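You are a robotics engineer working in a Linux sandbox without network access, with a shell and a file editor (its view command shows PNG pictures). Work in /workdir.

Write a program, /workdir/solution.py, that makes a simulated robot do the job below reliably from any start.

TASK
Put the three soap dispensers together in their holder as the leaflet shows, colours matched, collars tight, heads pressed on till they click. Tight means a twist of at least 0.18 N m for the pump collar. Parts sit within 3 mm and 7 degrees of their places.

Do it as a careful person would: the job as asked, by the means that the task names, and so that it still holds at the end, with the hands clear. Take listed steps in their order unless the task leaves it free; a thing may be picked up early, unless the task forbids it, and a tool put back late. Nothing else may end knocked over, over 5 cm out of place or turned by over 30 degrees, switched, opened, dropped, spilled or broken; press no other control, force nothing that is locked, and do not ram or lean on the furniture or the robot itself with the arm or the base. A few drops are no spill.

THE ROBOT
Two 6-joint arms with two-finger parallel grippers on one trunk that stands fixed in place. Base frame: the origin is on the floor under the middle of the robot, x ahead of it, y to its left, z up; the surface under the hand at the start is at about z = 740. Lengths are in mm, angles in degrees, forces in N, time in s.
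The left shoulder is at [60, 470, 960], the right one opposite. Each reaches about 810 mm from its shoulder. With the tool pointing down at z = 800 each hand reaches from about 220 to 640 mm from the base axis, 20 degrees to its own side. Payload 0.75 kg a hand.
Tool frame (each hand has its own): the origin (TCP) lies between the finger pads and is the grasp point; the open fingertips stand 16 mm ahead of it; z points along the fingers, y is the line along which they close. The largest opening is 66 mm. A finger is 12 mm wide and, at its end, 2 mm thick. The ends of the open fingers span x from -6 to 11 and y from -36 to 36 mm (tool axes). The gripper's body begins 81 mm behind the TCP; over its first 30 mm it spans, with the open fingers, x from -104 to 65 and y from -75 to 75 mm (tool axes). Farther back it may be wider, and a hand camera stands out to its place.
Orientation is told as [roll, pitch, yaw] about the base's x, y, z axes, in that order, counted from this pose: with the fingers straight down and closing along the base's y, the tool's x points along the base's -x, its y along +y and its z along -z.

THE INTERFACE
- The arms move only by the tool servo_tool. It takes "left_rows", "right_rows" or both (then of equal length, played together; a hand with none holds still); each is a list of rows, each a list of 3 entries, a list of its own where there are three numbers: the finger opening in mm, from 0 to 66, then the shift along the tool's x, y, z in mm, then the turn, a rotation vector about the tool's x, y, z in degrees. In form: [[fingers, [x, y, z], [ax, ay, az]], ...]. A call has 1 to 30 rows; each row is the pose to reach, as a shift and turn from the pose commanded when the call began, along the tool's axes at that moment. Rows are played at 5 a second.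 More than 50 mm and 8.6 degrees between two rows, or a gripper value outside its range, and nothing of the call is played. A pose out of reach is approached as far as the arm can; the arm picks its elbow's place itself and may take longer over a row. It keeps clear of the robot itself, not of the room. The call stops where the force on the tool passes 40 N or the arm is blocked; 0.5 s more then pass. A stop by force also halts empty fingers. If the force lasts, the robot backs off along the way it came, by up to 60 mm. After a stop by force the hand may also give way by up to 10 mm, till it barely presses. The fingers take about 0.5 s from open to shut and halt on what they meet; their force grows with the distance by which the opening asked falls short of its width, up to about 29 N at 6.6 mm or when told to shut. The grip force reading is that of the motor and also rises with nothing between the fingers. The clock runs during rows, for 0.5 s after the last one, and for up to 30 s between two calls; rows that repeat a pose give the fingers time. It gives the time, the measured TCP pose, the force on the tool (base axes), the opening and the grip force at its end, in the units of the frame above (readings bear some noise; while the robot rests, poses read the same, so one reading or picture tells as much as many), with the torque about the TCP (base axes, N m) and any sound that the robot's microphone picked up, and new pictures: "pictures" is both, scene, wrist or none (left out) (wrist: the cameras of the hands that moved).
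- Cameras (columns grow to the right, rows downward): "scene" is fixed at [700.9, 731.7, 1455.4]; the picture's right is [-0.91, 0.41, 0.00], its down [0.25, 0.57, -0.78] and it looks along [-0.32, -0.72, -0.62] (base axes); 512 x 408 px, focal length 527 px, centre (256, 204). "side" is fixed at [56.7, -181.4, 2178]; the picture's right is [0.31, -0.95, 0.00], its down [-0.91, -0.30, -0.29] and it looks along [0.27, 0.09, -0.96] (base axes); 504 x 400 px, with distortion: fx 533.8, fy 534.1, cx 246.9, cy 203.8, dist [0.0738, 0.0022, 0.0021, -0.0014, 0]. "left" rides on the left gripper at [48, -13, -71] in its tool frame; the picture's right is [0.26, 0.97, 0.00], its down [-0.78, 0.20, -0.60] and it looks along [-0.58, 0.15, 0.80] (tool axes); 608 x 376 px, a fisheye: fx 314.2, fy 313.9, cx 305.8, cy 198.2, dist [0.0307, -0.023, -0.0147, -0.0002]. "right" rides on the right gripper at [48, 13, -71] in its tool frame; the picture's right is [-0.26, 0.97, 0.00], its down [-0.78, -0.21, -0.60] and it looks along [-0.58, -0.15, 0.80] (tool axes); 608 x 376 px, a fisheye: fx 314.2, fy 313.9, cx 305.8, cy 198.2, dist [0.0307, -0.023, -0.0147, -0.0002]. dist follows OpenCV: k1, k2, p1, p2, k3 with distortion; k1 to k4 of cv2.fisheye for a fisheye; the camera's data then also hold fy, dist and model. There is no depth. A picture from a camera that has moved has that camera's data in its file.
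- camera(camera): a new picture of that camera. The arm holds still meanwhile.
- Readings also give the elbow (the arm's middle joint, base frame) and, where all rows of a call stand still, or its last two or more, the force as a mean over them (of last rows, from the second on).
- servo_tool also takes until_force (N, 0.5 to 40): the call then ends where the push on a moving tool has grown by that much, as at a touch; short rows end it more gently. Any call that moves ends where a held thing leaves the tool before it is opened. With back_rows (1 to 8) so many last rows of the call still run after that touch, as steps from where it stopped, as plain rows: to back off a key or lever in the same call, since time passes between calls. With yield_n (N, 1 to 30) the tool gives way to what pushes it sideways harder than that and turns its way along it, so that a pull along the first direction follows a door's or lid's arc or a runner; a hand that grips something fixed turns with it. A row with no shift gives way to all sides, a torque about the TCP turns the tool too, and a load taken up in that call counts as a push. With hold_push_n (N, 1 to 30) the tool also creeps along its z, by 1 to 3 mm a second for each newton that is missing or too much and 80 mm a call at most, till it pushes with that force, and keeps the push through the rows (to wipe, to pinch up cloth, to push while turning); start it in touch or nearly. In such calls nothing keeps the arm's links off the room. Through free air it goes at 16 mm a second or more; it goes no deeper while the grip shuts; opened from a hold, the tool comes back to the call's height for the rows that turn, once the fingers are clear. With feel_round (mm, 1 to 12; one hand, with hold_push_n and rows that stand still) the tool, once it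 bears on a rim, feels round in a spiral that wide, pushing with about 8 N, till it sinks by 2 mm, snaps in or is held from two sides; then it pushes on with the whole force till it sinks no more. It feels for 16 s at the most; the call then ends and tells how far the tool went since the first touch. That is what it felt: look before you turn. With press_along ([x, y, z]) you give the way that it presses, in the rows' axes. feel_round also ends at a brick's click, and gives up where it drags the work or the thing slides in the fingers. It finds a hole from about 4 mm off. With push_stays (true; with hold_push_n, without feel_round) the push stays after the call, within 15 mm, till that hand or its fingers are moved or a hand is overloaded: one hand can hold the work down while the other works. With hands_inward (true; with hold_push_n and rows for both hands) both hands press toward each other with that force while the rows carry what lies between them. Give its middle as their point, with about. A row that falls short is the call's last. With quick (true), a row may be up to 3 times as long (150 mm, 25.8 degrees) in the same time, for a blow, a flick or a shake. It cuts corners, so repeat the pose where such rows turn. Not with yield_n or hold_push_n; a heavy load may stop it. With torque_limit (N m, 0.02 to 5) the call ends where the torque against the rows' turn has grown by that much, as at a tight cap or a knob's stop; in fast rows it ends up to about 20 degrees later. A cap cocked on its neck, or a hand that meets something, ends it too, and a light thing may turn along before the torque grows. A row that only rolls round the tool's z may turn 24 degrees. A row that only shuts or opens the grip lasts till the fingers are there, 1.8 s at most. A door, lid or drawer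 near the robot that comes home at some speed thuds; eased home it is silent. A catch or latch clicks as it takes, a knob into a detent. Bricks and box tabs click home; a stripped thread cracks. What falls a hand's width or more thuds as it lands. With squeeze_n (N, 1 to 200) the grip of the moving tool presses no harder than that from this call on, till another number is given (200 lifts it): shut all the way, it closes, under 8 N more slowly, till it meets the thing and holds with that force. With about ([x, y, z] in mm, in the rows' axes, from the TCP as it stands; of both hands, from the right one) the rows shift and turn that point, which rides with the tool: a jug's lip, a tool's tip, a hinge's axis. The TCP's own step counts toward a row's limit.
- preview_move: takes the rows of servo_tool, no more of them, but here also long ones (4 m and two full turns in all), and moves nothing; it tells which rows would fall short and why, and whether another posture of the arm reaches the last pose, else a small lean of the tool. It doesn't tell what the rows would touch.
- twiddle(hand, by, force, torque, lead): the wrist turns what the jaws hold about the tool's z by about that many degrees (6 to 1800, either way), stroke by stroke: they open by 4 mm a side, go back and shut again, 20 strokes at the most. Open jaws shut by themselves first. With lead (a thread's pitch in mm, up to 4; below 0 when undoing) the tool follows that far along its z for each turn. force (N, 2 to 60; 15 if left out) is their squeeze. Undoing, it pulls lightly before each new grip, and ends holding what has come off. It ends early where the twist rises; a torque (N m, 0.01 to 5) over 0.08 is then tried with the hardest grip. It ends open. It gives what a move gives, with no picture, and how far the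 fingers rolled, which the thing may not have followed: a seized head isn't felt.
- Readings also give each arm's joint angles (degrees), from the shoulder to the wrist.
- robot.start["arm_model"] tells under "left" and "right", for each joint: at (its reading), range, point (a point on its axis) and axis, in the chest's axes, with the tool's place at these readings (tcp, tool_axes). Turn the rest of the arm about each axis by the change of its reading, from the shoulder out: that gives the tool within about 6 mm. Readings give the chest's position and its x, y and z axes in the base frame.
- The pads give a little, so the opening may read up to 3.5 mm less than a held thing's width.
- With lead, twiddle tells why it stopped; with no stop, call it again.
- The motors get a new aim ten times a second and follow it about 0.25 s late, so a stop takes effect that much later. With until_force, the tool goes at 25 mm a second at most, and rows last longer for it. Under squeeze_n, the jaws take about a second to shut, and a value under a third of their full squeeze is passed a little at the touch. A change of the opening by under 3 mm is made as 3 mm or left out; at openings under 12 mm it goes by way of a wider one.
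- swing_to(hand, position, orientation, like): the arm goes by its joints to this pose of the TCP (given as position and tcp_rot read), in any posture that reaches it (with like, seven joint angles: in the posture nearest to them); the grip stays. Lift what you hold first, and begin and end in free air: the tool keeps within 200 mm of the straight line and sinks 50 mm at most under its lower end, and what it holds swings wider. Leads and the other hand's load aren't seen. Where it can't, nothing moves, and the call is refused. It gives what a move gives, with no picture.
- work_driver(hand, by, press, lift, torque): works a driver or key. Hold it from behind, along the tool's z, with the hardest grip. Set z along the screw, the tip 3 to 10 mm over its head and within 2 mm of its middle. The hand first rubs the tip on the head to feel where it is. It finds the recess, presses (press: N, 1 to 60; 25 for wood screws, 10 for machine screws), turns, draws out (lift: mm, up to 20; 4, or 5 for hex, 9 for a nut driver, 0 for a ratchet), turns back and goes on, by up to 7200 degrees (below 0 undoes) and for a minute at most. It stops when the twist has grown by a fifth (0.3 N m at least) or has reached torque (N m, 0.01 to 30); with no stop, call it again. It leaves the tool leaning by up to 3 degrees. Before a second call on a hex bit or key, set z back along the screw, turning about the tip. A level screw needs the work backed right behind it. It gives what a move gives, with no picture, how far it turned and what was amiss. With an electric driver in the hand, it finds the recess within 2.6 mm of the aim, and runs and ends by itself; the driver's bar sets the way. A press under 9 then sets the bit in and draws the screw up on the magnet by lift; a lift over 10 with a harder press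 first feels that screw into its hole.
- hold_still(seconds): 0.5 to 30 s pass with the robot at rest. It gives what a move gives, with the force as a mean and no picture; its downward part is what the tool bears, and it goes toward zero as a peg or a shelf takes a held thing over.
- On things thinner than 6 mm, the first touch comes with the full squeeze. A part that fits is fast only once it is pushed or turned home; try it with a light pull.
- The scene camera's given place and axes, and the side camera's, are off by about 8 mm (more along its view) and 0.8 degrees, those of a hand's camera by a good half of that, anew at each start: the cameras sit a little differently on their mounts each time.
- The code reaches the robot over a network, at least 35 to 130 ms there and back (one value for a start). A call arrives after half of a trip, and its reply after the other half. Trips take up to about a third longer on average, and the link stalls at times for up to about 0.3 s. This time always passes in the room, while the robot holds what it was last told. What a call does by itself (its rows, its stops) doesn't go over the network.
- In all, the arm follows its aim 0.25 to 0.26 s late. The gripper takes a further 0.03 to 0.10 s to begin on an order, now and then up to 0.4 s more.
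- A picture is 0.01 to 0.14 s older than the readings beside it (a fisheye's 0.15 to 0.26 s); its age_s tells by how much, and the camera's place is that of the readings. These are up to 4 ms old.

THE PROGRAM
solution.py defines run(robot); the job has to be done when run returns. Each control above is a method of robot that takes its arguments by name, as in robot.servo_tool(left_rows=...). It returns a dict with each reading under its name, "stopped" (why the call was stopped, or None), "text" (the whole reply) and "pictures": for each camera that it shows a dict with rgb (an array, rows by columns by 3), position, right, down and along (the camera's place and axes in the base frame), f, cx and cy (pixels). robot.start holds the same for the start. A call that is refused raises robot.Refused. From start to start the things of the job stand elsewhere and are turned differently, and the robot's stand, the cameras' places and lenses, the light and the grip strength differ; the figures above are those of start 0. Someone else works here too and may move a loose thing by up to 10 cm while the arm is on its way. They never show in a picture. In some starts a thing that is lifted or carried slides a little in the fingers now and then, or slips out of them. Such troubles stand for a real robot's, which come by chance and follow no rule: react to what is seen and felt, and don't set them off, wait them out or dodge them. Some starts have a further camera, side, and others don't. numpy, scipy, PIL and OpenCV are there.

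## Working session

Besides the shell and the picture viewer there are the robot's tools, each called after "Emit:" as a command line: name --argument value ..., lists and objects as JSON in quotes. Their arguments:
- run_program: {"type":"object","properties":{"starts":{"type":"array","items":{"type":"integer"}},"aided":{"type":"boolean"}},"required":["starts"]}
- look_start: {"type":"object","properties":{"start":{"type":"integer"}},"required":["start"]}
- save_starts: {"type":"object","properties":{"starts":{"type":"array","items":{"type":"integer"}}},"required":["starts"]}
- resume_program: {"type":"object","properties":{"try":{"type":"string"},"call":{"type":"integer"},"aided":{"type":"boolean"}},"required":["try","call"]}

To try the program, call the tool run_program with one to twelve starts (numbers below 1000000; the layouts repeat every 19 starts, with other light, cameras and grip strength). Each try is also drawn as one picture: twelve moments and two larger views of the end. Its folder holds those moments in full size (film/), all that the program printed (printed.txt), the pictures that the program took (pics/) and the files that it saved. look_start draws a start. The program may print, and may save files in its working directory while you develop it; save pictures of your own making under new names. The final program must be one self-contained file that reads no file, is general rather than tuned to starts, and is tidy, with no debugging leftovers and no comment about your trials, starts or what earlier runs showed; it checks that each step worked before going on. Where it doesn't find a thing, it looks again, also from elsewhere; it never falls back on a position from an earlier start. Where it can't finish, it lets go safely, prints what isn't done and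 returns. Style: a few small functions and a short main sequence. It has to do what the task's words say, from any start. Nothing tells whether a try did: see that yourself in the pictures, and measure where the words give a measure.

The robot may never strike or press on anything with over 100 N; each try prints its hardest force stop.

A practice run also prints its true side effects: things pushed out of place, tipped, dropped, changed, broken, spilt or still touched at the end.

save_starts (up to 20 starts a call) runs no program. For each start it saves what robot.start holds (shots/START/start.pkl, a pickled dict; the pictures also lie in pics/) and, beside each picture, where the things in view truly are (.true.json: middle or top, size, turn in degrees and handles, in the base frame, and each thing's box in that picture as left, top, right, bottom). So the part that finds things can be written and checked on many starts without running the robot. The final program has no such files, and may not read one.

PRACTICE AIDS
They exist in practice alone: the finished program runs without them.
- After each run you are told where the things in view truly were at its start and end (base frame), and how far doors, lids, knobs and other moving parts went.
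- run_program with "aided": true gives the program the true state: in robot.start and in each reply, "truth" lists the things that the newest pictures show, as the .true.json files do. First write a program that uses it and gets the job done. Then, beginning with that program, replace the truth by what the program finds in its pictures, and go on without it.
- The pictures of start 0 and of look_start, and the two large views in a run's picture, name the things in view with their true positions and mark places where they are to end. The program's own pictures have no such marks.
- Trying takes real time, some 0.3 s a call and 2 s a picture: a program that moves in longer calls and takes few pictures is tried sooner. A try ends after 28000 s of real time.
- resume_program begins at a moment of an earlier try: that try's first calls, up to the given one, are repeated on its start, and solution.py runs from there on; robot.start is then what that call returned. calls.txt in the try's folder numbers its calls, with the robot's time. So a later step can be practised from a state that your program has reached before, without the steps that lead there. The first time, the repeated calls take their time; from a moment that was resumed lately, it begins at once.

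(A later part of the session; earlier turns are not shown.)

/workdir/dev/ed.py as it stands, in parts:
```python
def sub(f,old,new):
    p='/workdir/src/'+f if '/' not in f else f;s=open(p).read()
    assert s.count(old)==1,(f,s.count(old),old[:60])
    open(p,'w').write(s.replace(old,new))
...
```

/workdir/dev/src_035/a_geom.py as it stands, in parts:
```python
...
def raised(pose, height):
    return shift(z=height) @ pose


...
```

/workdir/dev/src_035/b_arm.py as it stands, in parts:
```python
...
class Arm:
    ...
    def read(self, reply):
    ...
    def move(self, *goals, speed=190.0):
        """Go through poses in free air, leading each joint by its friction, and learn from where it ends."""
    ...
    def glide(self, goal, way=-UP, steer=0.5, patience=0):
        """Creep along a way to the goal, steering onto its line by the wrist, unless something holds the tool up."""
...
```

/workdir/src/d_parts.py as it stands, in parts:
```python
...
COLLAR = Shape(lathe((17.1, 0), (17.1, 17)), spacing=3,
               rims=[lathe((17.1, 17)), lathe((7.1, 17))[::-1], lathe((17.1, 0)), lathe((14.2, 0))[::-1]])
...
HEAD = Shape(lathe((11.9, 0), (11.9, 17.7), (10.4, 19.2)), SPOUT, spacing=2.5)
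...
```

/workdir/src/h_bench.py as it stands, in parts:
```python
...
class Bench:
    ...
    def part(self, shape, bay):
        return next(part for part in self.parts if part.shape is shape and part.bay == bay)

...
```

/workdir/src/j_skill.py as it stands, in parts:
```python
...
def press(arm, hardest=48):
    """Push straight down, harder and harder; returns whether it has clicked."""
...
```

```bash
cd /workdir && cat src/j_skill.py && cat dev/ed.py
```

```text
# ---------------------------------------------------------------- handling

BEARERS = {INSERT: BOTTLE, COLLAR: BOTTLE, HEAD: COLLAR}
THREAD, DEGREES_PER_MM = ENTRIES[COLLAR][2], 120.0  # the length and the pitch of the collar's thread
TWIST = 25.0  # how far the hand turns before the gripped holder follows
ASIDES = [(0, 0), (0, 1.2), (0, -1.2), (1.2, 0.4), (-1.2, -0.4), (0, 2.4), (0, -2.4), (-0.8, 1.6), (0.8, -0.8), (0, 3.4)]
TIGHT = 0.28  # N m beyond what it takes to turn the loose collar


def recheck(bench, thing, views):
    """Correct a thing's pose from close pictures, if they show enough of it."""
    others = bench.things(thing, views[0].arm.load)
    if sum(len(view.outline(thing.shape, thing.pose, others)[0]) for view in views) < 20:
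        return say("unseen", thing.name)
    pose = track(thing.at(flat(thing.pose)) if thing is bench.holder else thing, views, others)
    if pose is None:
        raise Trouble(f"the {thing.name} is not where it should be")
    say("recheck", thing.name, twist(inv(thing.pose) @ pose))
    if thing is bench.holder:
        bench.move_holder(pose)
    thing.pose = pose


def check_grip(arm, views):
    """See how the part really sits between the fingers; returns whether it shows there."""
    views = [altered(view, motors=arm.motors, in_hand=view.in_hand[:2]) for view in views]
    pad, held = arm.pose @ PAD, inv(arm.grip @ PAD)
    best_share = 0.5
    for x, z, swing in itertools.product((0, -6, 6), (0, 6, 14), (0, -15, 15)):
        pose, share = fit(arm.load.at(pad @ shift(x, 0, z) @ turn("y", swing) @ held), views, [], pad,
                          (3, 1, 3, 2, 4, 4), (20, 14, 10, 6, 4, 2.5, 2.5))
        if share > best_share + 0.1:
            say("grip", twist(inv(pad) @ pose @ inv(held)), share)
            arm.grip, best_share = inv(pose) @ arm.pose, share
        if best_share > 0.85:
            break
    return best_share > 0.5


def close_on(arm, tool, width):
    """Come down along the fingers to a pose and shut them on something this wide."""
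    arm.move(tool @ shift(z=-30), tool @ shift(z=-10), speed=100)
    arm.glide(tool, tool[:3, 2], patience=2)
    arm.fingers(0)
    say("grasp", arm.side, lean(tool), twist(inv(tool) @ arm.pose), arm.width)
    if abs(arm.width - width) > 5:
        raise Trouble("the fingers missed")


def approach(bench, thing, arm, grip, width):
    bench.make_way(arm)
    arm.opening = opening_for(width)
    travel(bench, arm, thing.pose @ grip @ HOVER)
    recheck(bench, thing, [arm.look()])


def grasp(bench, thing, arm, grip, width):
    """Take hold of a thing; returns the grip as it came out."""
    approach(bench, thing, arm, grip, width)
    close_on(arm, thing.pose @ grip, width)
    return grip @ shift(*(inv(thing.pose @ grip) @ arm.pose)[:3, 3] * [1, 0, 1])


def pick_up(bench, part, arm, grip, width):
    arm.grip = grasp(bench, part, arm, grip, width)
    arm.load = part
    arm.move(raised(arm.pose, lift_for(part)), speed=80)


def release(arm):
    arm.play(np.linspace(arm.aim, arm.joints, 4))
    arm.fingers(arm.width + 14)
    arm.load = None
    arm.move(arm.pose @ HOVER, speed=100)


def set_down(bench, arm, goal):
    part = arm.load
    travel(bench, arm, raised(goal @ arm.grip, lift_for(part) + 10))
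    check_grip(arm, [arm.look()])
    arm.move(raised(goal @ arm.grip, lift_for(part) - 10), speed=80)
    arm.glide(raised(goal @ arm.grip, -2))
    say("set", (arm.pose - goal @ arm.grip)[:3, 3], tumbles(goal))
    if (arm.pose - goal @ arm.grip)[2, 3] > 12:
        raise Trouble(f"something is in the way of the {part.name}")
    had_fallen, part.pose = tumbles(part.pose), goal
    release(arm)
    view = arm.look()
    recheck(bench, part, [view])
    if part.shape is COLLAR and had_fallen:  # on its side, its two ends look alike
        part.pose = max(part.pose, part.overturned, key=lambda pose: locate(part.at(pose), [view], [])[1])
        say("END", tumbles(part.pose))


def sight_seat(bench, arm, seat):
    """Look at the held part and at its seat from two sides; returns the pose that the part must take."""
    part, views = arm.load, []
    over = raised(bench.holder.pose @ seat @ arm.grip, DEPTHS[part.shape] + 28)
    travel(bench, arm, aloft(arm, over @ shift(y=25), over[2, 3]))
    views.append(arm.look())
    arm.move(aloft(arm, over @ shift(y=-25), over[2, 3]))
    views.append(arm.look())
    if not check_grip(arm, views):
        raise Trouble(f"the {part.name} is not seen in the fingers")
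    bearer = bench.part(BEARERS[part.shape], part.bay) if part.shape in BEARERS else bench.holder
    bearer.pose = erect(bearer.pose)
    recheck(bench, bearer, views)
    goal = bench.holder.pose @ seat
    if bearer is not bench.holder:
        goal[:2, 3] = place(bearer.pose, 2 * bearer.shape.middle)[:2]
    return goal


def put_in(bench, arm, seat):
    """Ease the held part into its seat; where it lands on the rim, look and try again a little aside."""
    part = arm.load
    rim, caught, rest = ENTRIES[part.shape]
    for aside in ASIDES:
        goal = sight_seat(bench, arm, seat)
        tool = shift(*bench.holder.pose[:3, :2] @ aside) @ goal @ arm.grip
        arm.move(raised(tool, DEPTHS[part.shape] + 28), raised(tool, rim + 16), speed=80)
        arm.glide(raised(tool, rim + 1.5), patience=4)
        say("rim", (arm.pose - tool)[:3, 3])
        arm.glide(raised(tool, rest - 3), steer=0.2)
        say("down", (arm.pose - tool)[:3, 3], arm.force)
        if part.shape is HEAD:
            press(arm, 20)  # any harder, a head that stands on the stem's tip would tilt and jam
        if (arm.pose - tool)[2, 3] < caught or part.shape is HEAD and bottle_follows(bench, arm):
            break
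    else:
        raise Trouble(f"the {part.name} does not go in")
    part.attached = part.shape is HEAD and press(arm)
    part.pose = goal if part.attached else raised(goal, rest)
    release(arm)
    view = arm.look()
    tell(bench, part)
    recheck(bench, part, [view])


def press(arm, hardest=48):
    """Push straight down, harder and harder; returns whether it has clicked."""
    joints = arm.joints
    for force in range(12, hardest + 1, 4):
        if not arm.clicked:
            arm.play(np.linspace(arm.aim, joints + arm.give(joints, -force * UP), 4))
            say("press", force, (arm.pose - arm.forward(joints))[:3, 3], arm.force, arm.clicked, arm.width)
    return arm.clicked


def bottle_follows(bench, arm):
    """Try by a light pull whether the held head has taken the stem; if it has, go down again."""
    collar, start = bench.part(COLLAR, arm.load.bay), arm.pose
    arm.move(raised(start, 21), speed=50)
    views, others = [arm.look()], bench.things(collar, arm.load)
    stayed, followed = [locate(collar.at(pose), views, others, (1.5, 1.5, 0.7, 0.3, 0.3, 1), (6, 4, 2.5, 2.5))[1]
                        for pose in (collar.pose, arm.pose @ inv(start) @ collar.pose)]
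    say("PULL", (arm.pose - start)[:3, 3], stayed, followed)
    if followed > stayed:
        arm.glide(start)
    return followed > stayed


def press_on(bench, head):
    """Turn a head's spout to the front and press the head down till it clicks, as far as either is needed."""
    def skew():
        return wrap(heading(head.pose[:3, 0]) - heading(bench.holder.pose[:3, 0]))

    pose = erect(head.pose)
    plan = planner(bench, head, bench.things(head), STRAIGHT)(pose, [pose @ turn("z", -skew())])
    if not plan:
        raise Trouble(f"the {head.name} cannot be taken from above")
    arm, grip, width, _ = plan
    approach(bench, head, arm, inv(head.pose) @ pose @ grip, width)
    for _ in range(4):
        say("skew", skew(), bench.height(head))
        if head.attached and abs(skew()) < 3.5:
            return
        head.pose = erect(head.pose)
        close_on(arm, head.pose @ grip, width)
        arm.play(np.linspace(arm.aim, arm.aim + skew() * ROLL, 3 + int(abs(skew()) / 7)))
        head.attached = head.attached or press(arm) or bench.height(head) < 2.5
        head.pose = raised(head.pose @ turn("z", -skew()), -min(bench.height(head), 13) * head.attached)
        release(arm)
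        view = arm.look()
        tell(bench, head)
        recheck(bench, head, [view])
    raise Trouble(f"the {head.name} does not click on straight")


def tighten(bench, collar):
    """Screw a collar down stroke by stroke, in ever smaller steps, until the wrist feels it tight."""
    arm = min(bench.arms, key=lambda arm: norm(arm.shoulder - collar.middle))
    grip, width, _ = GRIPS[COLLAR][0]
    bearing, loose = heading(collar.middle - arm.shoulder), []

    def tool(roll):
        return shift(*collar.pose[:3, 3]) @ turn("z", bearing - roll) @ grip

    if bench.height(collar) > THREAD + 1 or lean(collar.pose) > 5:  # it drops onto the thread as it is turned
        collar.pose = raised(bench.holder.pose @ collar.seat, THREAD)
    bench.make_way(arm)
    arm.opening = width + 16
    travel(bench, arm, tool(-150) @ HOVER)
    for _ in range(7):
        close_on(arm, tool(-150), width)
        collar.attached = True
        roll, bias = -150, arm.aim - arm.solve(tool(-150)) + arm.give(arm.joints, -1.5 * UP)
        while roll < 150:
            height = bench.height(collar)
            felt = arm.torque[2] - np.median(loose or [0.1])
            say("turn", roll, height, int(100 * felt), (arm.pose - tool(roll))[:3, 3], arm.force, arm.width)
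            if felt > TIGHT:
                arm.play([arm.joints - 3 * ROLL] * 2)
                release(arm)
                collar.pose = raised(erect(collar.pose), -height)
                view = arm.look()
                tell(bench, collar)
                return recheck(bench, collar, [view])
            step = 2 if felt > 0.08 else min(max(height * DEGREES_PER_MM - 120, 8), 100, 156 - roll)
            collar.pose = raised(collar.pose, -min(step / DEGREES_PER_MM, height))
            arm.play(arm.solve(tool(np.linspace(roll, roll + step, 2 + int(step / 7.5))[1:])) + bias)
            roll += step
            if felt < 0.08:
                loose.append(arm.torque[2])
        arm.fingers(width + 16)
        arm.play(np.linspace(arm.aim, arm.aim - (roll + 150) * ROLL, 15))
    raise Trouble(f"the {collar.name} does not get tight")


def plan_drag(bench, path):
    """Arm, grip and width with which the holder can be slid farthest along a path, and that much of the path."""
    tries = []
    for arm, (grip, width, cost) in itertools.product(bench.arms, GRIPS[HOLDER]):
        strains = strain(arm, path @ grip, 45, -TWIST * ROLL)
        for step in range(0, len(path), 2):
            if np.isinf(strains[step]) or clearance(path[step] @ grip, width, bench.things(bench.holder)).min() < 8:
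                break
            tries.append((cost + strains[:step + 1].max() - step / 4, arm, grip, width, path[:step + 1]))
    if not tries:
        raise Trouble("the holder cannot be taken")
    return min(tries, key=lambda item: item[0])[1:]


def drag(bench, arm, aims):
    """Move the hand that grips the holder, and see where that comes to stand; it twists between the fingers."""
    holder, grip = bench.holder, inv(bench.holder.pose) @ arm.pose
    arm.play(aims)
    view, pivot = arm.look(), shift(*grip[:2, 3])
    starts = flat(arm.pose @ inv(grip)) @ pivot @ turn("z", np.arange(-15, 16, 3)) @ inv(pivot)
    pose, share = max((locate(holder.at(start @ shift(y=slip)), [view], bench.things(holder))
                       for start in starts for slip in (0, -6, 6)), key=lambda found: found[1])
    say("follow", twist(inv(starts[5]) @ pose), share, arm.width, arm.force)
    if share < 0.6:
        raise Trouble("the holder has slipped")
    holder.pose = flat(pose)


def slide_holder(bench, path):
    """Take the holder by a partition and slide it along a path, step by step."""
    holder = bench.holder
    arm, grip, width, path = plan_drag(bench, path)
    grasp(bench, holder, arm, grip, width)
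    for _ in range(40):
        misses = norm(twist(inv(path) @ holder.pose) * [1, 1, 0, 0, 0, 2.2], axis=1)
        say("slid", misses.argmin(), misses.min(), twist(inv(path[-1]) @ holder.pose))
        if misses[-1] < 7 or misses.min() > 30:
            break
        ahead = path[misses < misses.min() + 25][-1]
        change = arm.solve(ahead @ inv(holder.pose) @ arm.pose) - arm.joints
        drag(bench, arm, np.linspace(arm.aim, arm.aim + 0.8 * change, 6))
    drag(bench, arm, np.linspace(arm.aim, arm.joints, 4))
    release(arm)
    recheck(bench, holder, [arm.look()])


def sub(f,old,new):
    p='/workdir/src/'+f if '/' not in f else f;s=open(p).read()
    assert s.count(old)==1,(f,s.count(old),old[:60])
    open(p,'w').write(s.replace(old,new))
def between(f,a,b,new):
    p='/workdir/src/'+f if '/' not in f else f;s=open(p).read();i=s.index(a);j=s.index(b,i+1) if b else len(s)
    open(p,'w').write(s[:i]+new+s[j:])
```

```bash
cd /workdir && cat src/h_bench.py src/k_main.py
```

```text
# ---------------------------------------------------------------- the bench

LOOKOUTS = [(62, 300, 0, 10), (66, 510, 0, -35), (52, 420, -15, 35), (48, 630, 30, 0), (42, 380, 5, -20),
            (38, 520, 10, 25), (20, 500, 5, -10), (22, 270, -5, 15), (-8, 440, 0, 10), (-8, 235, -5, -15)]
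CARRIERS = {INSERT: (RACK, 12, 82), PLATE: (STAND, 4, 15)}  # with the heights of the part's foot and of the rim
CELL = 5.0
CELLS = np.stack(np.meshgrid(np.arange(180, 860, CELL), np.arange(-720, 720, CELL), [TABLE_Z], indexing="ij"),
                 -1)[:, :, 0]


class Bench:
    """The arms, what is known of the table and the things on it, and what is still to do."""

    def __init__(self, robot):
        self.arms = [Arm(robot, "right"), Arm(robot, "left")]
        self.holder = Thing(HOLDER, None, "white", "holder")
        self.parts = [Part(shape, bay) for shape in SEATS for bay in POCKETS]
        self.fixtures, self.bare, self.given_up, self.in_work = {}, None, [], None
        self.dice, self.surveyed = np.random.default_rng(0), False

    @property
    def todo(self):
        return [part for part in self.parts if not part.done and part not in self.given_up]

    def give_up(self, part):
        """Leave out a part and those that would go on top of it."""
        self.given_up += [part] + [other for other in self.parts[self.parts.index(part):]
                                   if other.bay == part.bay and other.shape is not PLATE]

    def things(self, *but):
        return [thing for thing in [self.holder, *self.parts, *self.fixtures.values()]
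                if thing.pose is not None and thing not in but]

    def part(self, shape, bay):
        return next(part for part in self.parts if part.shape is shape and part.bay == bay)

    def height(self, part):
        """How high a part sits over its seat; infinite if it is elsewhere or askew."""
        offset = inv(self.holder.pose @ part.seat) @ part.pose
        straight = offset[2, 2] > (0.72 if part.shape is HEAD else 0.95)  # a crooked head may be jammed on its stem
        return offset[2, 3] if straight and norm(offset[:2, 3]) < 8 else np.inf

    def move_holder(self, pose):
        """Note a new pose of the holder, and of all that sits in it."""
        for part in self.parts:
            if part.pose is not None and self.height(part) < np.inf:
                part.pose = pose @ inv(self.holder.pose) @ part.pose
        self.holder.pose = pose

    def make_way(self, arm):
        for other in self.arms:
            home = other.lookout(*LOOKOUTS[-1])
            if other is not arm and norm((home - other.pose)[:3, 3]) > 50:
                travel(self, other, home)


def survey(bench):
    """Pictures of the whole table, from other places each time."""
    views, change = [], bench.dice.uniform(-1, 1, 4) * [4, 15, 3, 25] * bench.surveyed
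    for arm in bench.arms:
        bench.make_way(arm)
        arm.opening, arm.load = OPEN, None
        for lookout in LOOKOUTS:
            travel(bench, arm, arm.lookout(*lookout + change))
            views.append(arm.look())
    bench.surveyed = True
    return views


def calibrate(bench, views):
    """Find the holder, and calibrate the cameras and the arms by it."""
    for arm in bench.arms:
        calibrate_camera(arm, [view for view in views if view.arm is arm][::3])
    pose = None
    for _ in range(2):
        sightings = [(view, seen) for view in views if (seen := sight_holder(view, pose)) is not None]
        if not sightings:
            raise Trouble("the holder is not found")
        pose = calibrate_joints(bench.arms, sightings)
    say("holder", twist(pose), [view.arm.side[0] for view, _ in sightings], bench.arms[0].offsets, bench.arms[1].offsets)
    if any(sum(view.arm is arm for view, _ in sightings) < 2 for arm in bench.arms):
        raise Trouble("the holder is not seen from enough sides")
    bench.holder.pose = pose


def find_again(bench, thing, pose, views):
    others = bench.things(thing)
    return track(thing.at(pose), best_views(thing.at(pose), views, others), others)


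def find_holder(bench, views):
    holder = bench.holder
    pose = find_again(bench, holder, holder.pose, views)
    pose = search(holder, views, [], upright(HOLDER))[0] if pose is None else pose
    if pose is None:
        raise Trouble("the holder is not found")
    bench.move_holder(flat(pose))


def find_standing(bench, part, views):
    """Seek a part in its rack or stand, or upright on the table."""
    base, foot, hidden = CARRIERS.get(part.shape, (None, 0, 0))
    top = Thing(part.shape.above(hidden - foot), None, part.colour)
    return search(top, views, bench.things(part, bench.fixtures.get(base)), upright(part.shape, foot))


def find_anyhow(bench, part, views):
    """Seek a part standing or fallen over, whichever fits best, or else in its seat."""
    pose, share = find_standing(bench, part, views)
    for fall in FALLS[part.shape]:
        fallen, fallen_share = search(part, views, bench.things(part), lying(part.shape, *fall))
        say("   fallen", part.name, fall, fallen_share, share)
        if fallen_share > share + 0.02:
            pose, share = fallen, fallen_share
    if pose is None:
        perch = raised(bench.holder.pose @ part.seat, ENTRIES[part.shape][2])
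        return find_again(bench, part, perch, views) if part.mishaps else None
    return lettering_up(part.at(pose), views, bench.things(part)) if part.shape is PLATE and tumbles(pose) else pose


def find_parts(bench, views):
    for part in bench.todo:
        if part.attached:
            part.pose = bench.holder.pose @ part.seat
        elif part.pose is not None:
            astray = part is bench.in_work and bench.height(part) == np.inf
            part.pose = None if astray else find_again(bench, part, part.pose, views)
    for shape in (BOTTLE, INSERT, PLATE, HEAD, COLLAR):
        missing = [part for part in bench.todo if part.shape is shape and part.pose is None and not part.mishaps]
        for part in missing:
            part.pose = find_standing(bench, part, views)[0]
        found = [part for part in bench.things() if part.shape is shape]
        if shape in CARRIERS and len(found) == 3 and (len(missing) == 3 or CARRIERS[shape][0] not in bench.fixtures):
            bench.fixtures[CARRIERS[shape][0]] = carrier(CARRIERS[shape][0], found)
    for part in bench.todo:
        if part.pose is None:
            part.pose = find_anyhow(bench, part, views)


def take_stock(bench):
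    """Look the table over until all is found; what stays hidden is left out."""
    for _ in range(4):
        views = survey(bench)
        if bench.holder.pose is None:
            calibrate(bench, views)
        else:
            find_holder(bench, views)
        find_parts(bench, views)
        missing = [part for part in bench.todo if part.pose is None]
        say("MISSING", [part.name for part in missing])
        if not missing:
            break
    for part in missing:
        print(f"The {part.name} is not found.")
        bench.give_up(part)
    if bench.bare is None:
        map_table(bench, views)


def map_table(bench, views):
    """Mark where the table is free or under a loose thing, and take what else stands on it for tall."""
    bare = np.zeros(CELLS.shape[:2], bool)
    for view in views:
        points = place(inv(view.pose), CELLS)
        seen = cv2.remap(cv2.erode(view.mask("table"), None), view.pixels(points).astype(np.float32), None, 0)
        bare |= (seen > 0) & view.shows(points.reshape(-1, 3), []).reshape(bare.shape)
    for thing in bench.things():
        bare |= (thing.shape.distance(place(inv(thing.pose), CELLS.reshape(-1, 3))) < 25).reshape(bare.shape)
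    bare = ~ndimage.binary_opening(~bare, np.ones((7, 7)))
    patches = ndimage.label(ndimage.binary_opening(bare, np.ones((7, 7))))[0]
    bench.bare = patches == np.bincount(patches[patches > 0]).argmax()
    edges = ConvexHull(CELLS[bench.bare][:, :2]).equations
    patches, count = ndimage.label(~bench.bare & (CELLS[..., :2] @ edges[:, :2].T + edges[:, 2] < -20).all(-1))
    for foot in (CELLS[patches == k + 1] for k in range(count)):
        if len(foot) > 40:
            shape = Shape(np.concatenate([foot, foot + [125, 0, 255]]), spacing=25)
            bench.fixtures[shape] = Thing(shape, np.eye(4))


# ---------------------------------------------------------------- the job

SEATED = 5.0  # a part that is seen to sit lower than this over its seat is in


def bring_holder_near(bench):
    """Slide the empty holder to where the arms can work on it, clearing its way first."""
    for _ in range(5):
        path = plan_slide(bench)
        if path is None:
            return
        say("slide", twist(bench.holder.pose), twist(path[-1]), [part.name for part in in_the_way(bench, path)], (path[20] - path[0] / 2 - path[-1] / 2)[:2, 3])
        for part in in_the_way(bench, path):
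            carry(bench, part, plan_stopover(bench, part, path[-1], map(bench.holder.at, path[::2])))
        slide_holder(bench, path)
        planned, reached = work_costs(bench, np.array([path[-1], bench.holder.pose]))
        if reached < planned + 4 and slots_open(bench, bench.holder.pose):
            return


def clear_round_holder(bench):
    """Move the parts that the hands could not get at once the holder is filled."""
    for part in bench.todo:
        if not can_take(bench, part, things_to_come(bench, part, bench.holder.pose)):
            carry(bench, part, plan_stopover(bench, part, bench.holder.pose))


def carry(bench, part, plan):
    """Take a part to its seat or to a place on the table, as planned."""
    bench.in_work = part
    if not plan:
        raise Trouble(f"there is no way to move the {part.name}")
    arm, grip, width, goal = plan
    if bench.height(altered(part, pose=goal)) == np.inf: say("ASIDE", part.name, twist(goal))
    pick_up(bench, part, arm, grip, width)
    if bench.height(altered(part, pose=goal)) < np.inf:
        put_in(bench, arm, inv(bench.holder.pose) @ goal)
    else:
        set_down(bench, arm, goal)


def bring_in(bench, part):
    """Take a part to its seat, by way of the table if no one grip will do, until it is seen to sit there."""
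    moves = itertools.count(1)
    while not part.attached and bench.height(part) > {COLLAR: 18, HEAD: 13}.get(part.shape, SEATED):
        if next(moves) > 6:
            raise Trouble(f"the {part.name} does not get into its seat")
        carry(bench, part, plan_move(bench, part))


def install(bench, part):
    snap(bench)
    say("INSTALL", part.name)
    bench.in_work = part
    bring_in(bench, part)
    if part.shape is COLLAR:
        tighten(bench, part)
    if part.shape is HEAD:
        press_on(bench, part)
    part.done = bench.height(part) < SEATED
    if not part.done:
        raise Trouble(f"the {part.name} sits too high")
    part.pose = raised(erect(part.pose), -bench.height(part))


def assemble(bench):
    take_stock(bench)
    bench.in_work = None
    if bench.todo and all(bench.height(part) == np.inf for part in bench.parts if part.pose is not None):
        bring_holder_near(bench)
        clear_round_holder(bench)
    for part in bench.todo:
        install(bench, part)
    for part in bench.parts:
        if part.shape is HEAD and part.done:  # check the spouts, as the name plates went in under them
            part.done = False
            install(bench, part)


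def attempt(step, *arguments):
    try:
        step(*arguments)
    except (RuntimeError, ValueError) as trouble:
        say("TROUBLE", trouble, "" if isinstance(trouble, Trouble) else __import__("traceback").format_exc())
        print(f"Trouble: {trouble}.")
        return False
    return True


def let_go(bench):
    """Set down what the hands hold and open them."""
    for arm in bench.arms:
        places = return_places(bench, arm)
        while arm.load and arm.width > 4 and (goal := next(places, None)) is not None:
            attempt(set_down, bench, arm, goal)
        if arm.opening == 0:
            release(arm)


def note_mishap(bench):
    """Let the part in work wait until the others of its kind are in; give it up if it keeps failing."""
    if part := bench.in_work:
        part.mishaps += 1
        if part.mishaps > 5:
            bench.give_up(part)
    bench.parts.sort(key=lambda part: (list(SEATS).index(part.shape), not part.done, part.mishaps))


def run(robot):
    robot = Recorder(robot)
    bench = Bench(robot)
    for _ in range(14):
        attempt(let_go, bench)
        if attempt(assemble, bench):
            break
        note_mishap(bench)
    attempt(let_go, bench)
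    attempt(bench.make_way, None)
    print("Not done:", ", ".join(part.name for part in bench.parts if not part.done) or "nothing")
```

```bash
cd /workdir && python - <<'E'
exec(open('/workdir/dev/ed.py').read())
sub('j_skill.py',"press(arm, 20)  # any","press(arm, 16)  # any")
sub('j_skill.py',"""    if followed > stayed:
        arm.glide(start)
""","""    if followed > stayed:
        arm.move(raised(start, 8), speed=50)
        arm.glide(raised(start, -3))
""")
sub('j_skill.py',"""ASIDES = [(0, 0), (0, 1.2), (0, -1.2), (1.2, 0.4), (-1.2, -0.4), (0, 2.4), (0, -2.4), (-0.8, 1.6), (0.8, -0.8), (0, 3.4)]
""","""ASIDES = [(0, 0), (0, 1.2), (0, -1.2), (1.2, 0.4), (-1.2, -0.4), (0, 2.4), (0, -2.4), (-0.8, 1.6), (0.8, -0.8),
          (0, 3.4)]
""")
sub('h_bench.py',"""        straight = offset[2, 2] > (0.72 if part.shape is HEAD else 0.95)  # a crooked head may be jammed on its stem
        return offset[2, 3] if straight and norm(offset[:2, 3]) < 8 else np.inf
""","""        on_stem = part.shape is HEAD and norm(offset[:3, 3]) < 25  # even if it has jammed there crooked
        return offset[2, 3] if on_stem or offset[2, 2] > 0.95 and norm(offset[:2, 3]) < 8 else np.inf
""")
sub('k_main.py',"{COLLAR: 18, HEAD: 13}","{COLLAR: 18, HEAD: 25}")
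E
cat dev/x_miss.py dev/x_pk.py; cat src/b_arm.py
```

```text
_bf,_put,_as=bottle_follows,put_in,ASIDES
_rng=np.random.default_rng()
def bottle_follows(b,arm):
    snap(b);peek(arm,'before pull',arm.load.bay);say('HEIGHT',(arm.pose@inv(arm.grip))[2,3]-862);return _bf(b,arm)
def put_in(b,arm,seat):
    global ASIDES
    ASIDES=[r*turn('z',_rng.uniform(0,360))[:2,0] for r in (4,3.5,3)]+_as if arm.load.shape is HEAD else _as
    _put(b,arm,seat)
ENTRIES[HEAD]=(10,2.5,8)
_plan_move=plan_move
def plan_move(bench,part):
    if part.shape is HEAD and not part.mishaps and part.bay=='blue':
        keep=GRIPS[HEAD];GRIPS[HEAD]=[g for g in keep if lean(g[0])>29]
        plan=seat_planner(bench,part,bench.things(part),bench.holder.pose,MAKESHIFT,2.0)(part.pose) or plan_stopover(bench,part,bench.holder.pose)
        GRIPS[HEAD]=keep
        if plan: return plan
    return _plan_move(bench,part)

def peek(arm,tag,colour='green'):
    v=arm.look();T=REC.truth
    h=[t for t in T if colour+' pump head' in t['name']]
    if h:
        h=h[0];c=min([t for t in T if 'collar' in t['name']],key=lambda t:norm(np.subtract(t['centre'],h['centre'])))
        ax=np.add(h['centre'][:2],10.7*turn('z',h['yaw'])[:2,1])
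        say('PEEK',tag,(arm.pose@inv(arm.grip))[:3,3],arm.force,arm.width,'head',ax,h['foot_top_z'],h['tilt'],'collar',c['centre'],c['tilt'],arm.clicked)
    else: say('PEEK',tag,'no head')
    return v
# ---------------------------------------------------------------- arms

JOINT_AXES = "zyyzyz"
LINKS = np.array([[0, 0, 0], [59.55, 0, 300], [0, 0, 300], [0, 0, 0], [0, 0, 0], [0, 0, 199.8]])
JOINT_RANGE = np.array([[-120, -35, 29, -80, 18, -168], [120, 68, 155, 80, 121, 168]])
STIFFNESS = np.array([75, 265, 240, 50, 140, 50]) * 1000 * np.pi / 180  # N mm per degree
FRICTION = np.array([0.35, 0.7, 0.4, 0.12, 0.05, 0.3])  # how far the joints trail their aims
STEERING = np.array([0.3, 0, 0, 1, 1, 0])  # the joints that answer best to small changes
ROLL = np.eye(6)[5]
DOWN = turn("y", 180)
OPEN = 66.0


def link_frames(shoulder, joints):
    frame, frames = shift(*shoulder), []
    for k, axis in enumerate(JOINT_AXES):
        frame = frame @ turn(axis, joints[..., k]) @ shift(*LINKS[k])
        frames.append(frame)
    return frames


def solve_joints(shoulder, pose):
    """Joint angles for one tool pose or many, elbow up; NaN where it is out of reach."""
    wrist = pose[..., :3, 3] - LINKS[5, 2] * pose[..., :3, 2] - shoulder
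    span, upper, fore = norm(wrist, axis=-1), norm(LINKS[1]), LINKS[2, 2]
    crank = np.arctan2(LINKS[1, 0], LINKS[1, 2])
    with np.errstate(invalid="ignore"):
        elbow = np.arccos((span ** 2 - upper ** 2 - fore ** 2) / (2 * upper * fore)) + crank
        rise = np.arccos((span ** 2 + upper ** 2 - fore ** 2) / (2 * upper * span)) + crank
    lift = np.arccos(wrist[..., 2] / span) - rise
    forearm = turn("z", heading(wrist)) @ turn("y", np.degrees(lift + elbow))
    hand = np.swapaxes(forearm, -1, -2) @ pose
    bend = np.arccos(np.clip(hand[..., 2, 2], -1, 1))
    roll = np.arctan2(hand[..., 2, 1], -hand[..., 2, 0])
    return np.stack([heading(wrist), np.degrees(lift), np.degrees(elbow),
                     heading(hand[..., :, 2]), np.degrees(bend), np.degrees(roll)], -1)


def sag(joints):
    """How far the joints give under the arm's own weight."""
    upper, fore = np.sin(np.radians([joints[..., 1:2] + 11, joints[..., 1:2] + joints[..., 2:3]]))
    return upper * [0, 1, 0, 0, 0, 0] + fore * [0, 0.5, 0.67, 0, 0, 0]


def in_range(joints, slack=0.0):
    return ((joints > JOINT_RANGE[0] - slack) & (joints < JOINT_RANGE[1] + slack)).all(-1)


class Arm:
    """One arm, moved in true poses: joint offsets, friction and softness are allowed for."""

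    def __init__(self, robot, side):
        self.robot, self.side = robot, side
        start = robot.start
        self.shoulder = np.add(start["chest position"], start["arm_model"][side]["point"][1])
        self.offsets = np.zeros(6)
        self.opening, self.load, self.grip, self.clicked = OPEN, None, None, False
        self.gains = np.ones(3, np.float32)
        self.read(start)
        self.rest()
        self.eye = self.nominal_eye = inv(self.reading) @ camera_pose(start["pictures"][side])

    def forward(self, joints):
        return link_frames(self.shoulder, joints)[-1]

    def solve(self, pose):
        return solve_joints(self.shoulder, pose)

    @property
    def joints(self):
        return self.motors + self.offsets

    @property
    def aim(self):
        return self.motor_aim + self.offsets

    @property
    def pose(self):
        return self.forward(self.joints)

    def carried(self, tool):
        return [self.load.at(tool @ inv(self.grip))] if self.load else []

    def read(self, reply):
        roll, pitch, yaw = reply[f"{self.side}_tcp_rot"]
        self.reading = (shift(*reply[f"{self.side}_position"])
                        @ turn("z", yaw) @ turn("y", pitch) @ turn("x", roll) @ DOWN)
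        self.motors = self.solve(self.reading)
        self.width = reply[f"{self.side}_gripper_width"]
        self.force = np.array(reply[f"{self.side}_wrist_force"])
        self.torque = np.array(reply[f"{self.side}_torque"])
        self.clicked |= any(sound in str(reply.get("heard")) for sound in ("snap", "click"))
        return reply

    def rest(self):
        """Take it that the arm aims at where it stands, as it does after a stop."""
        self.motor_aim, self.lead = self.motors, np.zeros(6)

    def levers(self, joints, tip=np.eye(4)):
        """How far a point of the tool shifts for a radian of each joint."""
        frames = link_frames(self.shoulder, joints)
        pivots = [shift(*self.shoulder)] + frames[:-1]
        return np.array([np.cross(pivot[:3, "xyz".index(axis)], (frames[-1] @ tip - pivot)[:3, 3])
                         for pivot, axis in zip(pivots, JOINT_AXES)])

    def give(self, joints, force):
        """How far beyond these angles the motors must aim for the tool to push with a force."""
        return self.levers(joints) @ force / STIFFNESS

    def send(self, steps, **options):
        rows = [[self.opening, step[:3], step[3:]] for step in steps.tolist()]
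        try:
            return self.read(self.robot.servo_tool(**{f"{self.side}_rows": rows}, **options))
        except self.robot.Refused as refusal:
            raise Trouble(f"the {self.side} arm refused a move: {refusal}") from refusal

    def play(self, aims):
        """Aim at these joint angles, row by row."""
        if np.isnan(aims).any():
            raise Trouble(f"out of the {self.side} arm's reach")
        for first in range(0, len(aims), 30):
            motors = np.array([self.aim, *aims[first:first + 30]]) - self.offsets
            poses = self.forward(motors - sag(motors))
            reply = self.send(twist(inv(poses[0]) @ poses[1:]))
            self.motor_aim = motors[-1]
            if reply["stopped"] or "out of reach" in reply["text"]:
                self.rest()
                raise Trouble(f"the {self.side} arm stopped: {reply['stopped'] or 'out of reach'}")

    def line(self, start, goal, speed):
        """Joint angles, one set a row, that take the tool straight to the goal and ease it in."""
        first, last = self.solve(start), self.solve(goal)
        if np.isnan(first + last).any():
            raise Trouble(f"out of the {self.side} arm's reach")
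        for count in itertools.count(3):
            share = np.linspace(0, 1, count + 1)[:, None]
            share = share ** 2 * (3 - 2 * share)
            swung = first + share * (last - first)
            poses = self.forward(swung)
            poses[:, :3, 3] = start[:3, 3] + share * (goal - start)[:3, 3]
            path = self.solve(poses) if in_range(self.solve(poses), 8).all() else swung
            steps = twist(inv(self.forward(path[:-1])) @ self.forward(path[1:]))
            if norm(steps[:, :3], axis=1).max() < speed / 5 and norm(steps[:, 3:], axis=1).max() < 7:
                return path

    def move(self, *goals, speed=190.0):
        """Go through poses in free air, leading each joint by its friction, and learn from where it ends."""
        legs = [self.line(start, goal, speed)[1:] for start, goal in zip((self.pose,) + goals, goals)
                if not np.allclose(start, goal)]
        path, aims = np.concatenate([[self.joints]] + legs), [self.joints + self.lead]
        for before, joints in zip(path, path[1:]):
            change = np.clip(2 * (joints - before), -0.7 * FRICTION, 0.7 * FRICTION)
            self.lead = np.clip(self.lead + change, -FRICTION, FRICTION)
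            aims.append(joints + self.lead)
        self.play(aims + 2 * aims[-1:])
        self.motor_aim = self.motor_aim + 0.25 * np.clip(self.joints - path[-1], -1.5, 1.5)

    def glide(self, goal, way=-UP, steer=0.5, patience=0):
        """Creep along a way to the goal, steering onto its line by the wrist, unless something holds the tool up."""
        tip, lag = inv(self.grip) if self.load else PAD, 0.0
        for _ in range(60):
            error = ((goal - self.pose) @ tip)[:3, 3]
            ahead = error @ way
            patience -= ahead < 0.8
            say("    g", ahead, error - ahead * way, lag, self.force)
            held_up = lag + min(self.force[2], 9) > 13
            if held_up or ahead < 0.8 and (patience < 0 or norm(error - ahead * way) < 0.6):
                if steer: say("   glided", 0, ahead, norm(error - ahead * way), lag)
                return
            pace = np.clip(ahead / 4, 1.5, 5) * (ahead >= 0.8)
            levers = STEERING[:, None] * self.levers(self.joints, tip) @ (np.eye(3) - np.outer(way, way))
            swerve = STEERING * (levers @ np.linalg.solve(levers.T @ levers + 1600 * np.eye(3), error))
            aim = self.solve(shift(*pace * way) @ self.forward(self.aim)) + steer * np.degrees(swerve)
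            self.play([(self.aim + 3 * aim) / 4, aim])
            advance = ahead - ((goal - self.pose) @ tip)[:3, 3] @ way
            lag = max(0, lag + pace - 2 * advance)

    def fingers(self, opening):
        self.opening, self.clicked = float(min(opening, OPEN)), False
        self.send(np.zeros((3, 6)))

    def look(self):
        return View(self, self.send(np.zeros((1, 6)), pictures="wrist")["pictures"][self.side])

    def lookout(self, bearing, reach, tilt, roll):
        """A pose high over the table; the bearing counts toward the other arm."""
        inward = 1 if self.side == "right" else -1
        return (shift(*self.shoulder[:2], TABLE_Z + 260) @ turn("z", inward * bearing) @ shift(reach)
                @ turn("y", -tilt) @ turn("x", inward * roll / 3) @ turn("z", inward * roll) @ DOWN)


def camera_pose(picture):
    pose = shift(*picture["position"])
    axes = np.column_stack([picture["right"], picture["down"], picture["along"]])
    pose[:3, :3] = Rotation.from_matrix(axes).as_matrix()
    return pose
```

```bash
cd /workdir && sed -i 's/for r in (4,3.5,3)/for r in (3.5,3,2.5)/; /^ENTRIES\[HEAD\]/d' dev/x_miss.py && cat dev/mk.sh dev/hd3.py && dev/mk.sh /dev/null && (time python dev/t_mock.py 270 3 0 1) 2>&1 | tail -15; dev/mk.sh dev/x_pk.py dev/x_miss.py; grep -n "ENTRIES =" -A3 solution.py
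```

```text
#!/bin/bash
cd /workdir; cat src/*.py > solution.py; [ -n "$1" ] && cat dev/rec.py "$@" >> solution.py; python -m py_compile solution.py
python dev/names.py
import glob,re,sys,numpy as np
num=lambda s:[float(x) for x in re.findall(r'-?\d+\.?\d*(?:e-?\d+)?',s)]
for f in sorted(glob.glob(f'/workdir/runs/{sys.argv[1]}_*/out.txt')):
    cur='';out=[];d=None;ph=0
    for l in open(f):
        m=re.match(r'\[(\d+) \d+\] +(\w+) ?(.*)',l)
        if not m: continue
        n,k,r=m.groups()
        if k=='INSTALL': cur=r
        if 'head' not in cur: continue
        if k=='grasp': lean=num(r)[0]
        if k=='down': d=num(r);out.append(f'\n{f.split("start")[1][:3]} {n} {cur[11]}{lean:.0f} z{d[2]:.1f}')
        if k=='press' and d: x=num(r);out.append(f'{d[2]+x[3]:.0f}'+'*'*('True' in r));F=x[6]
        if k=='PEEK' and 'collar' in r: x=num(r);out.append(f'[F{F:.0f} off{np.hypot(x[7]-x[12],x[8]-x[13]):.0f} t{x[11]:.0f} top{x[10]-881:.0f}]')
        if k=='PULL': x=num(r);out.append(f'P{x[2]:.0f} {x[3]:.2f}/{x[4]:.2f}')
        if k=='TRUE' and d: out.append(f'T{num(r)[-1]:.0f}')
        if k=='TROUBLE': out.append('TR');d=None
    print(*out,end='')
0 S-89[370 -40 -80] co he he pl | 1246 51 s
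1 S77[ 370 -260  80][-40 40] co bo bo pl pl pl | 1337 30 s

real	1m21.944s
user	1m17.:00s
sys	0m1.629s
494:ENTRIES = {BOTTLE: (24, 12, 0), INSERT: (62, 8, 0), COLLAR: (14, 17, 9), HEAD: (10, 6.5, 8), PLATE: (12, 6, 0)}
495-NAMES = {BOTTLE: "bottle", INSERT: "pump insert", COLLAR: "collar", HEAD: "pump head", PLATE: "name plate"}
496-
497-
```

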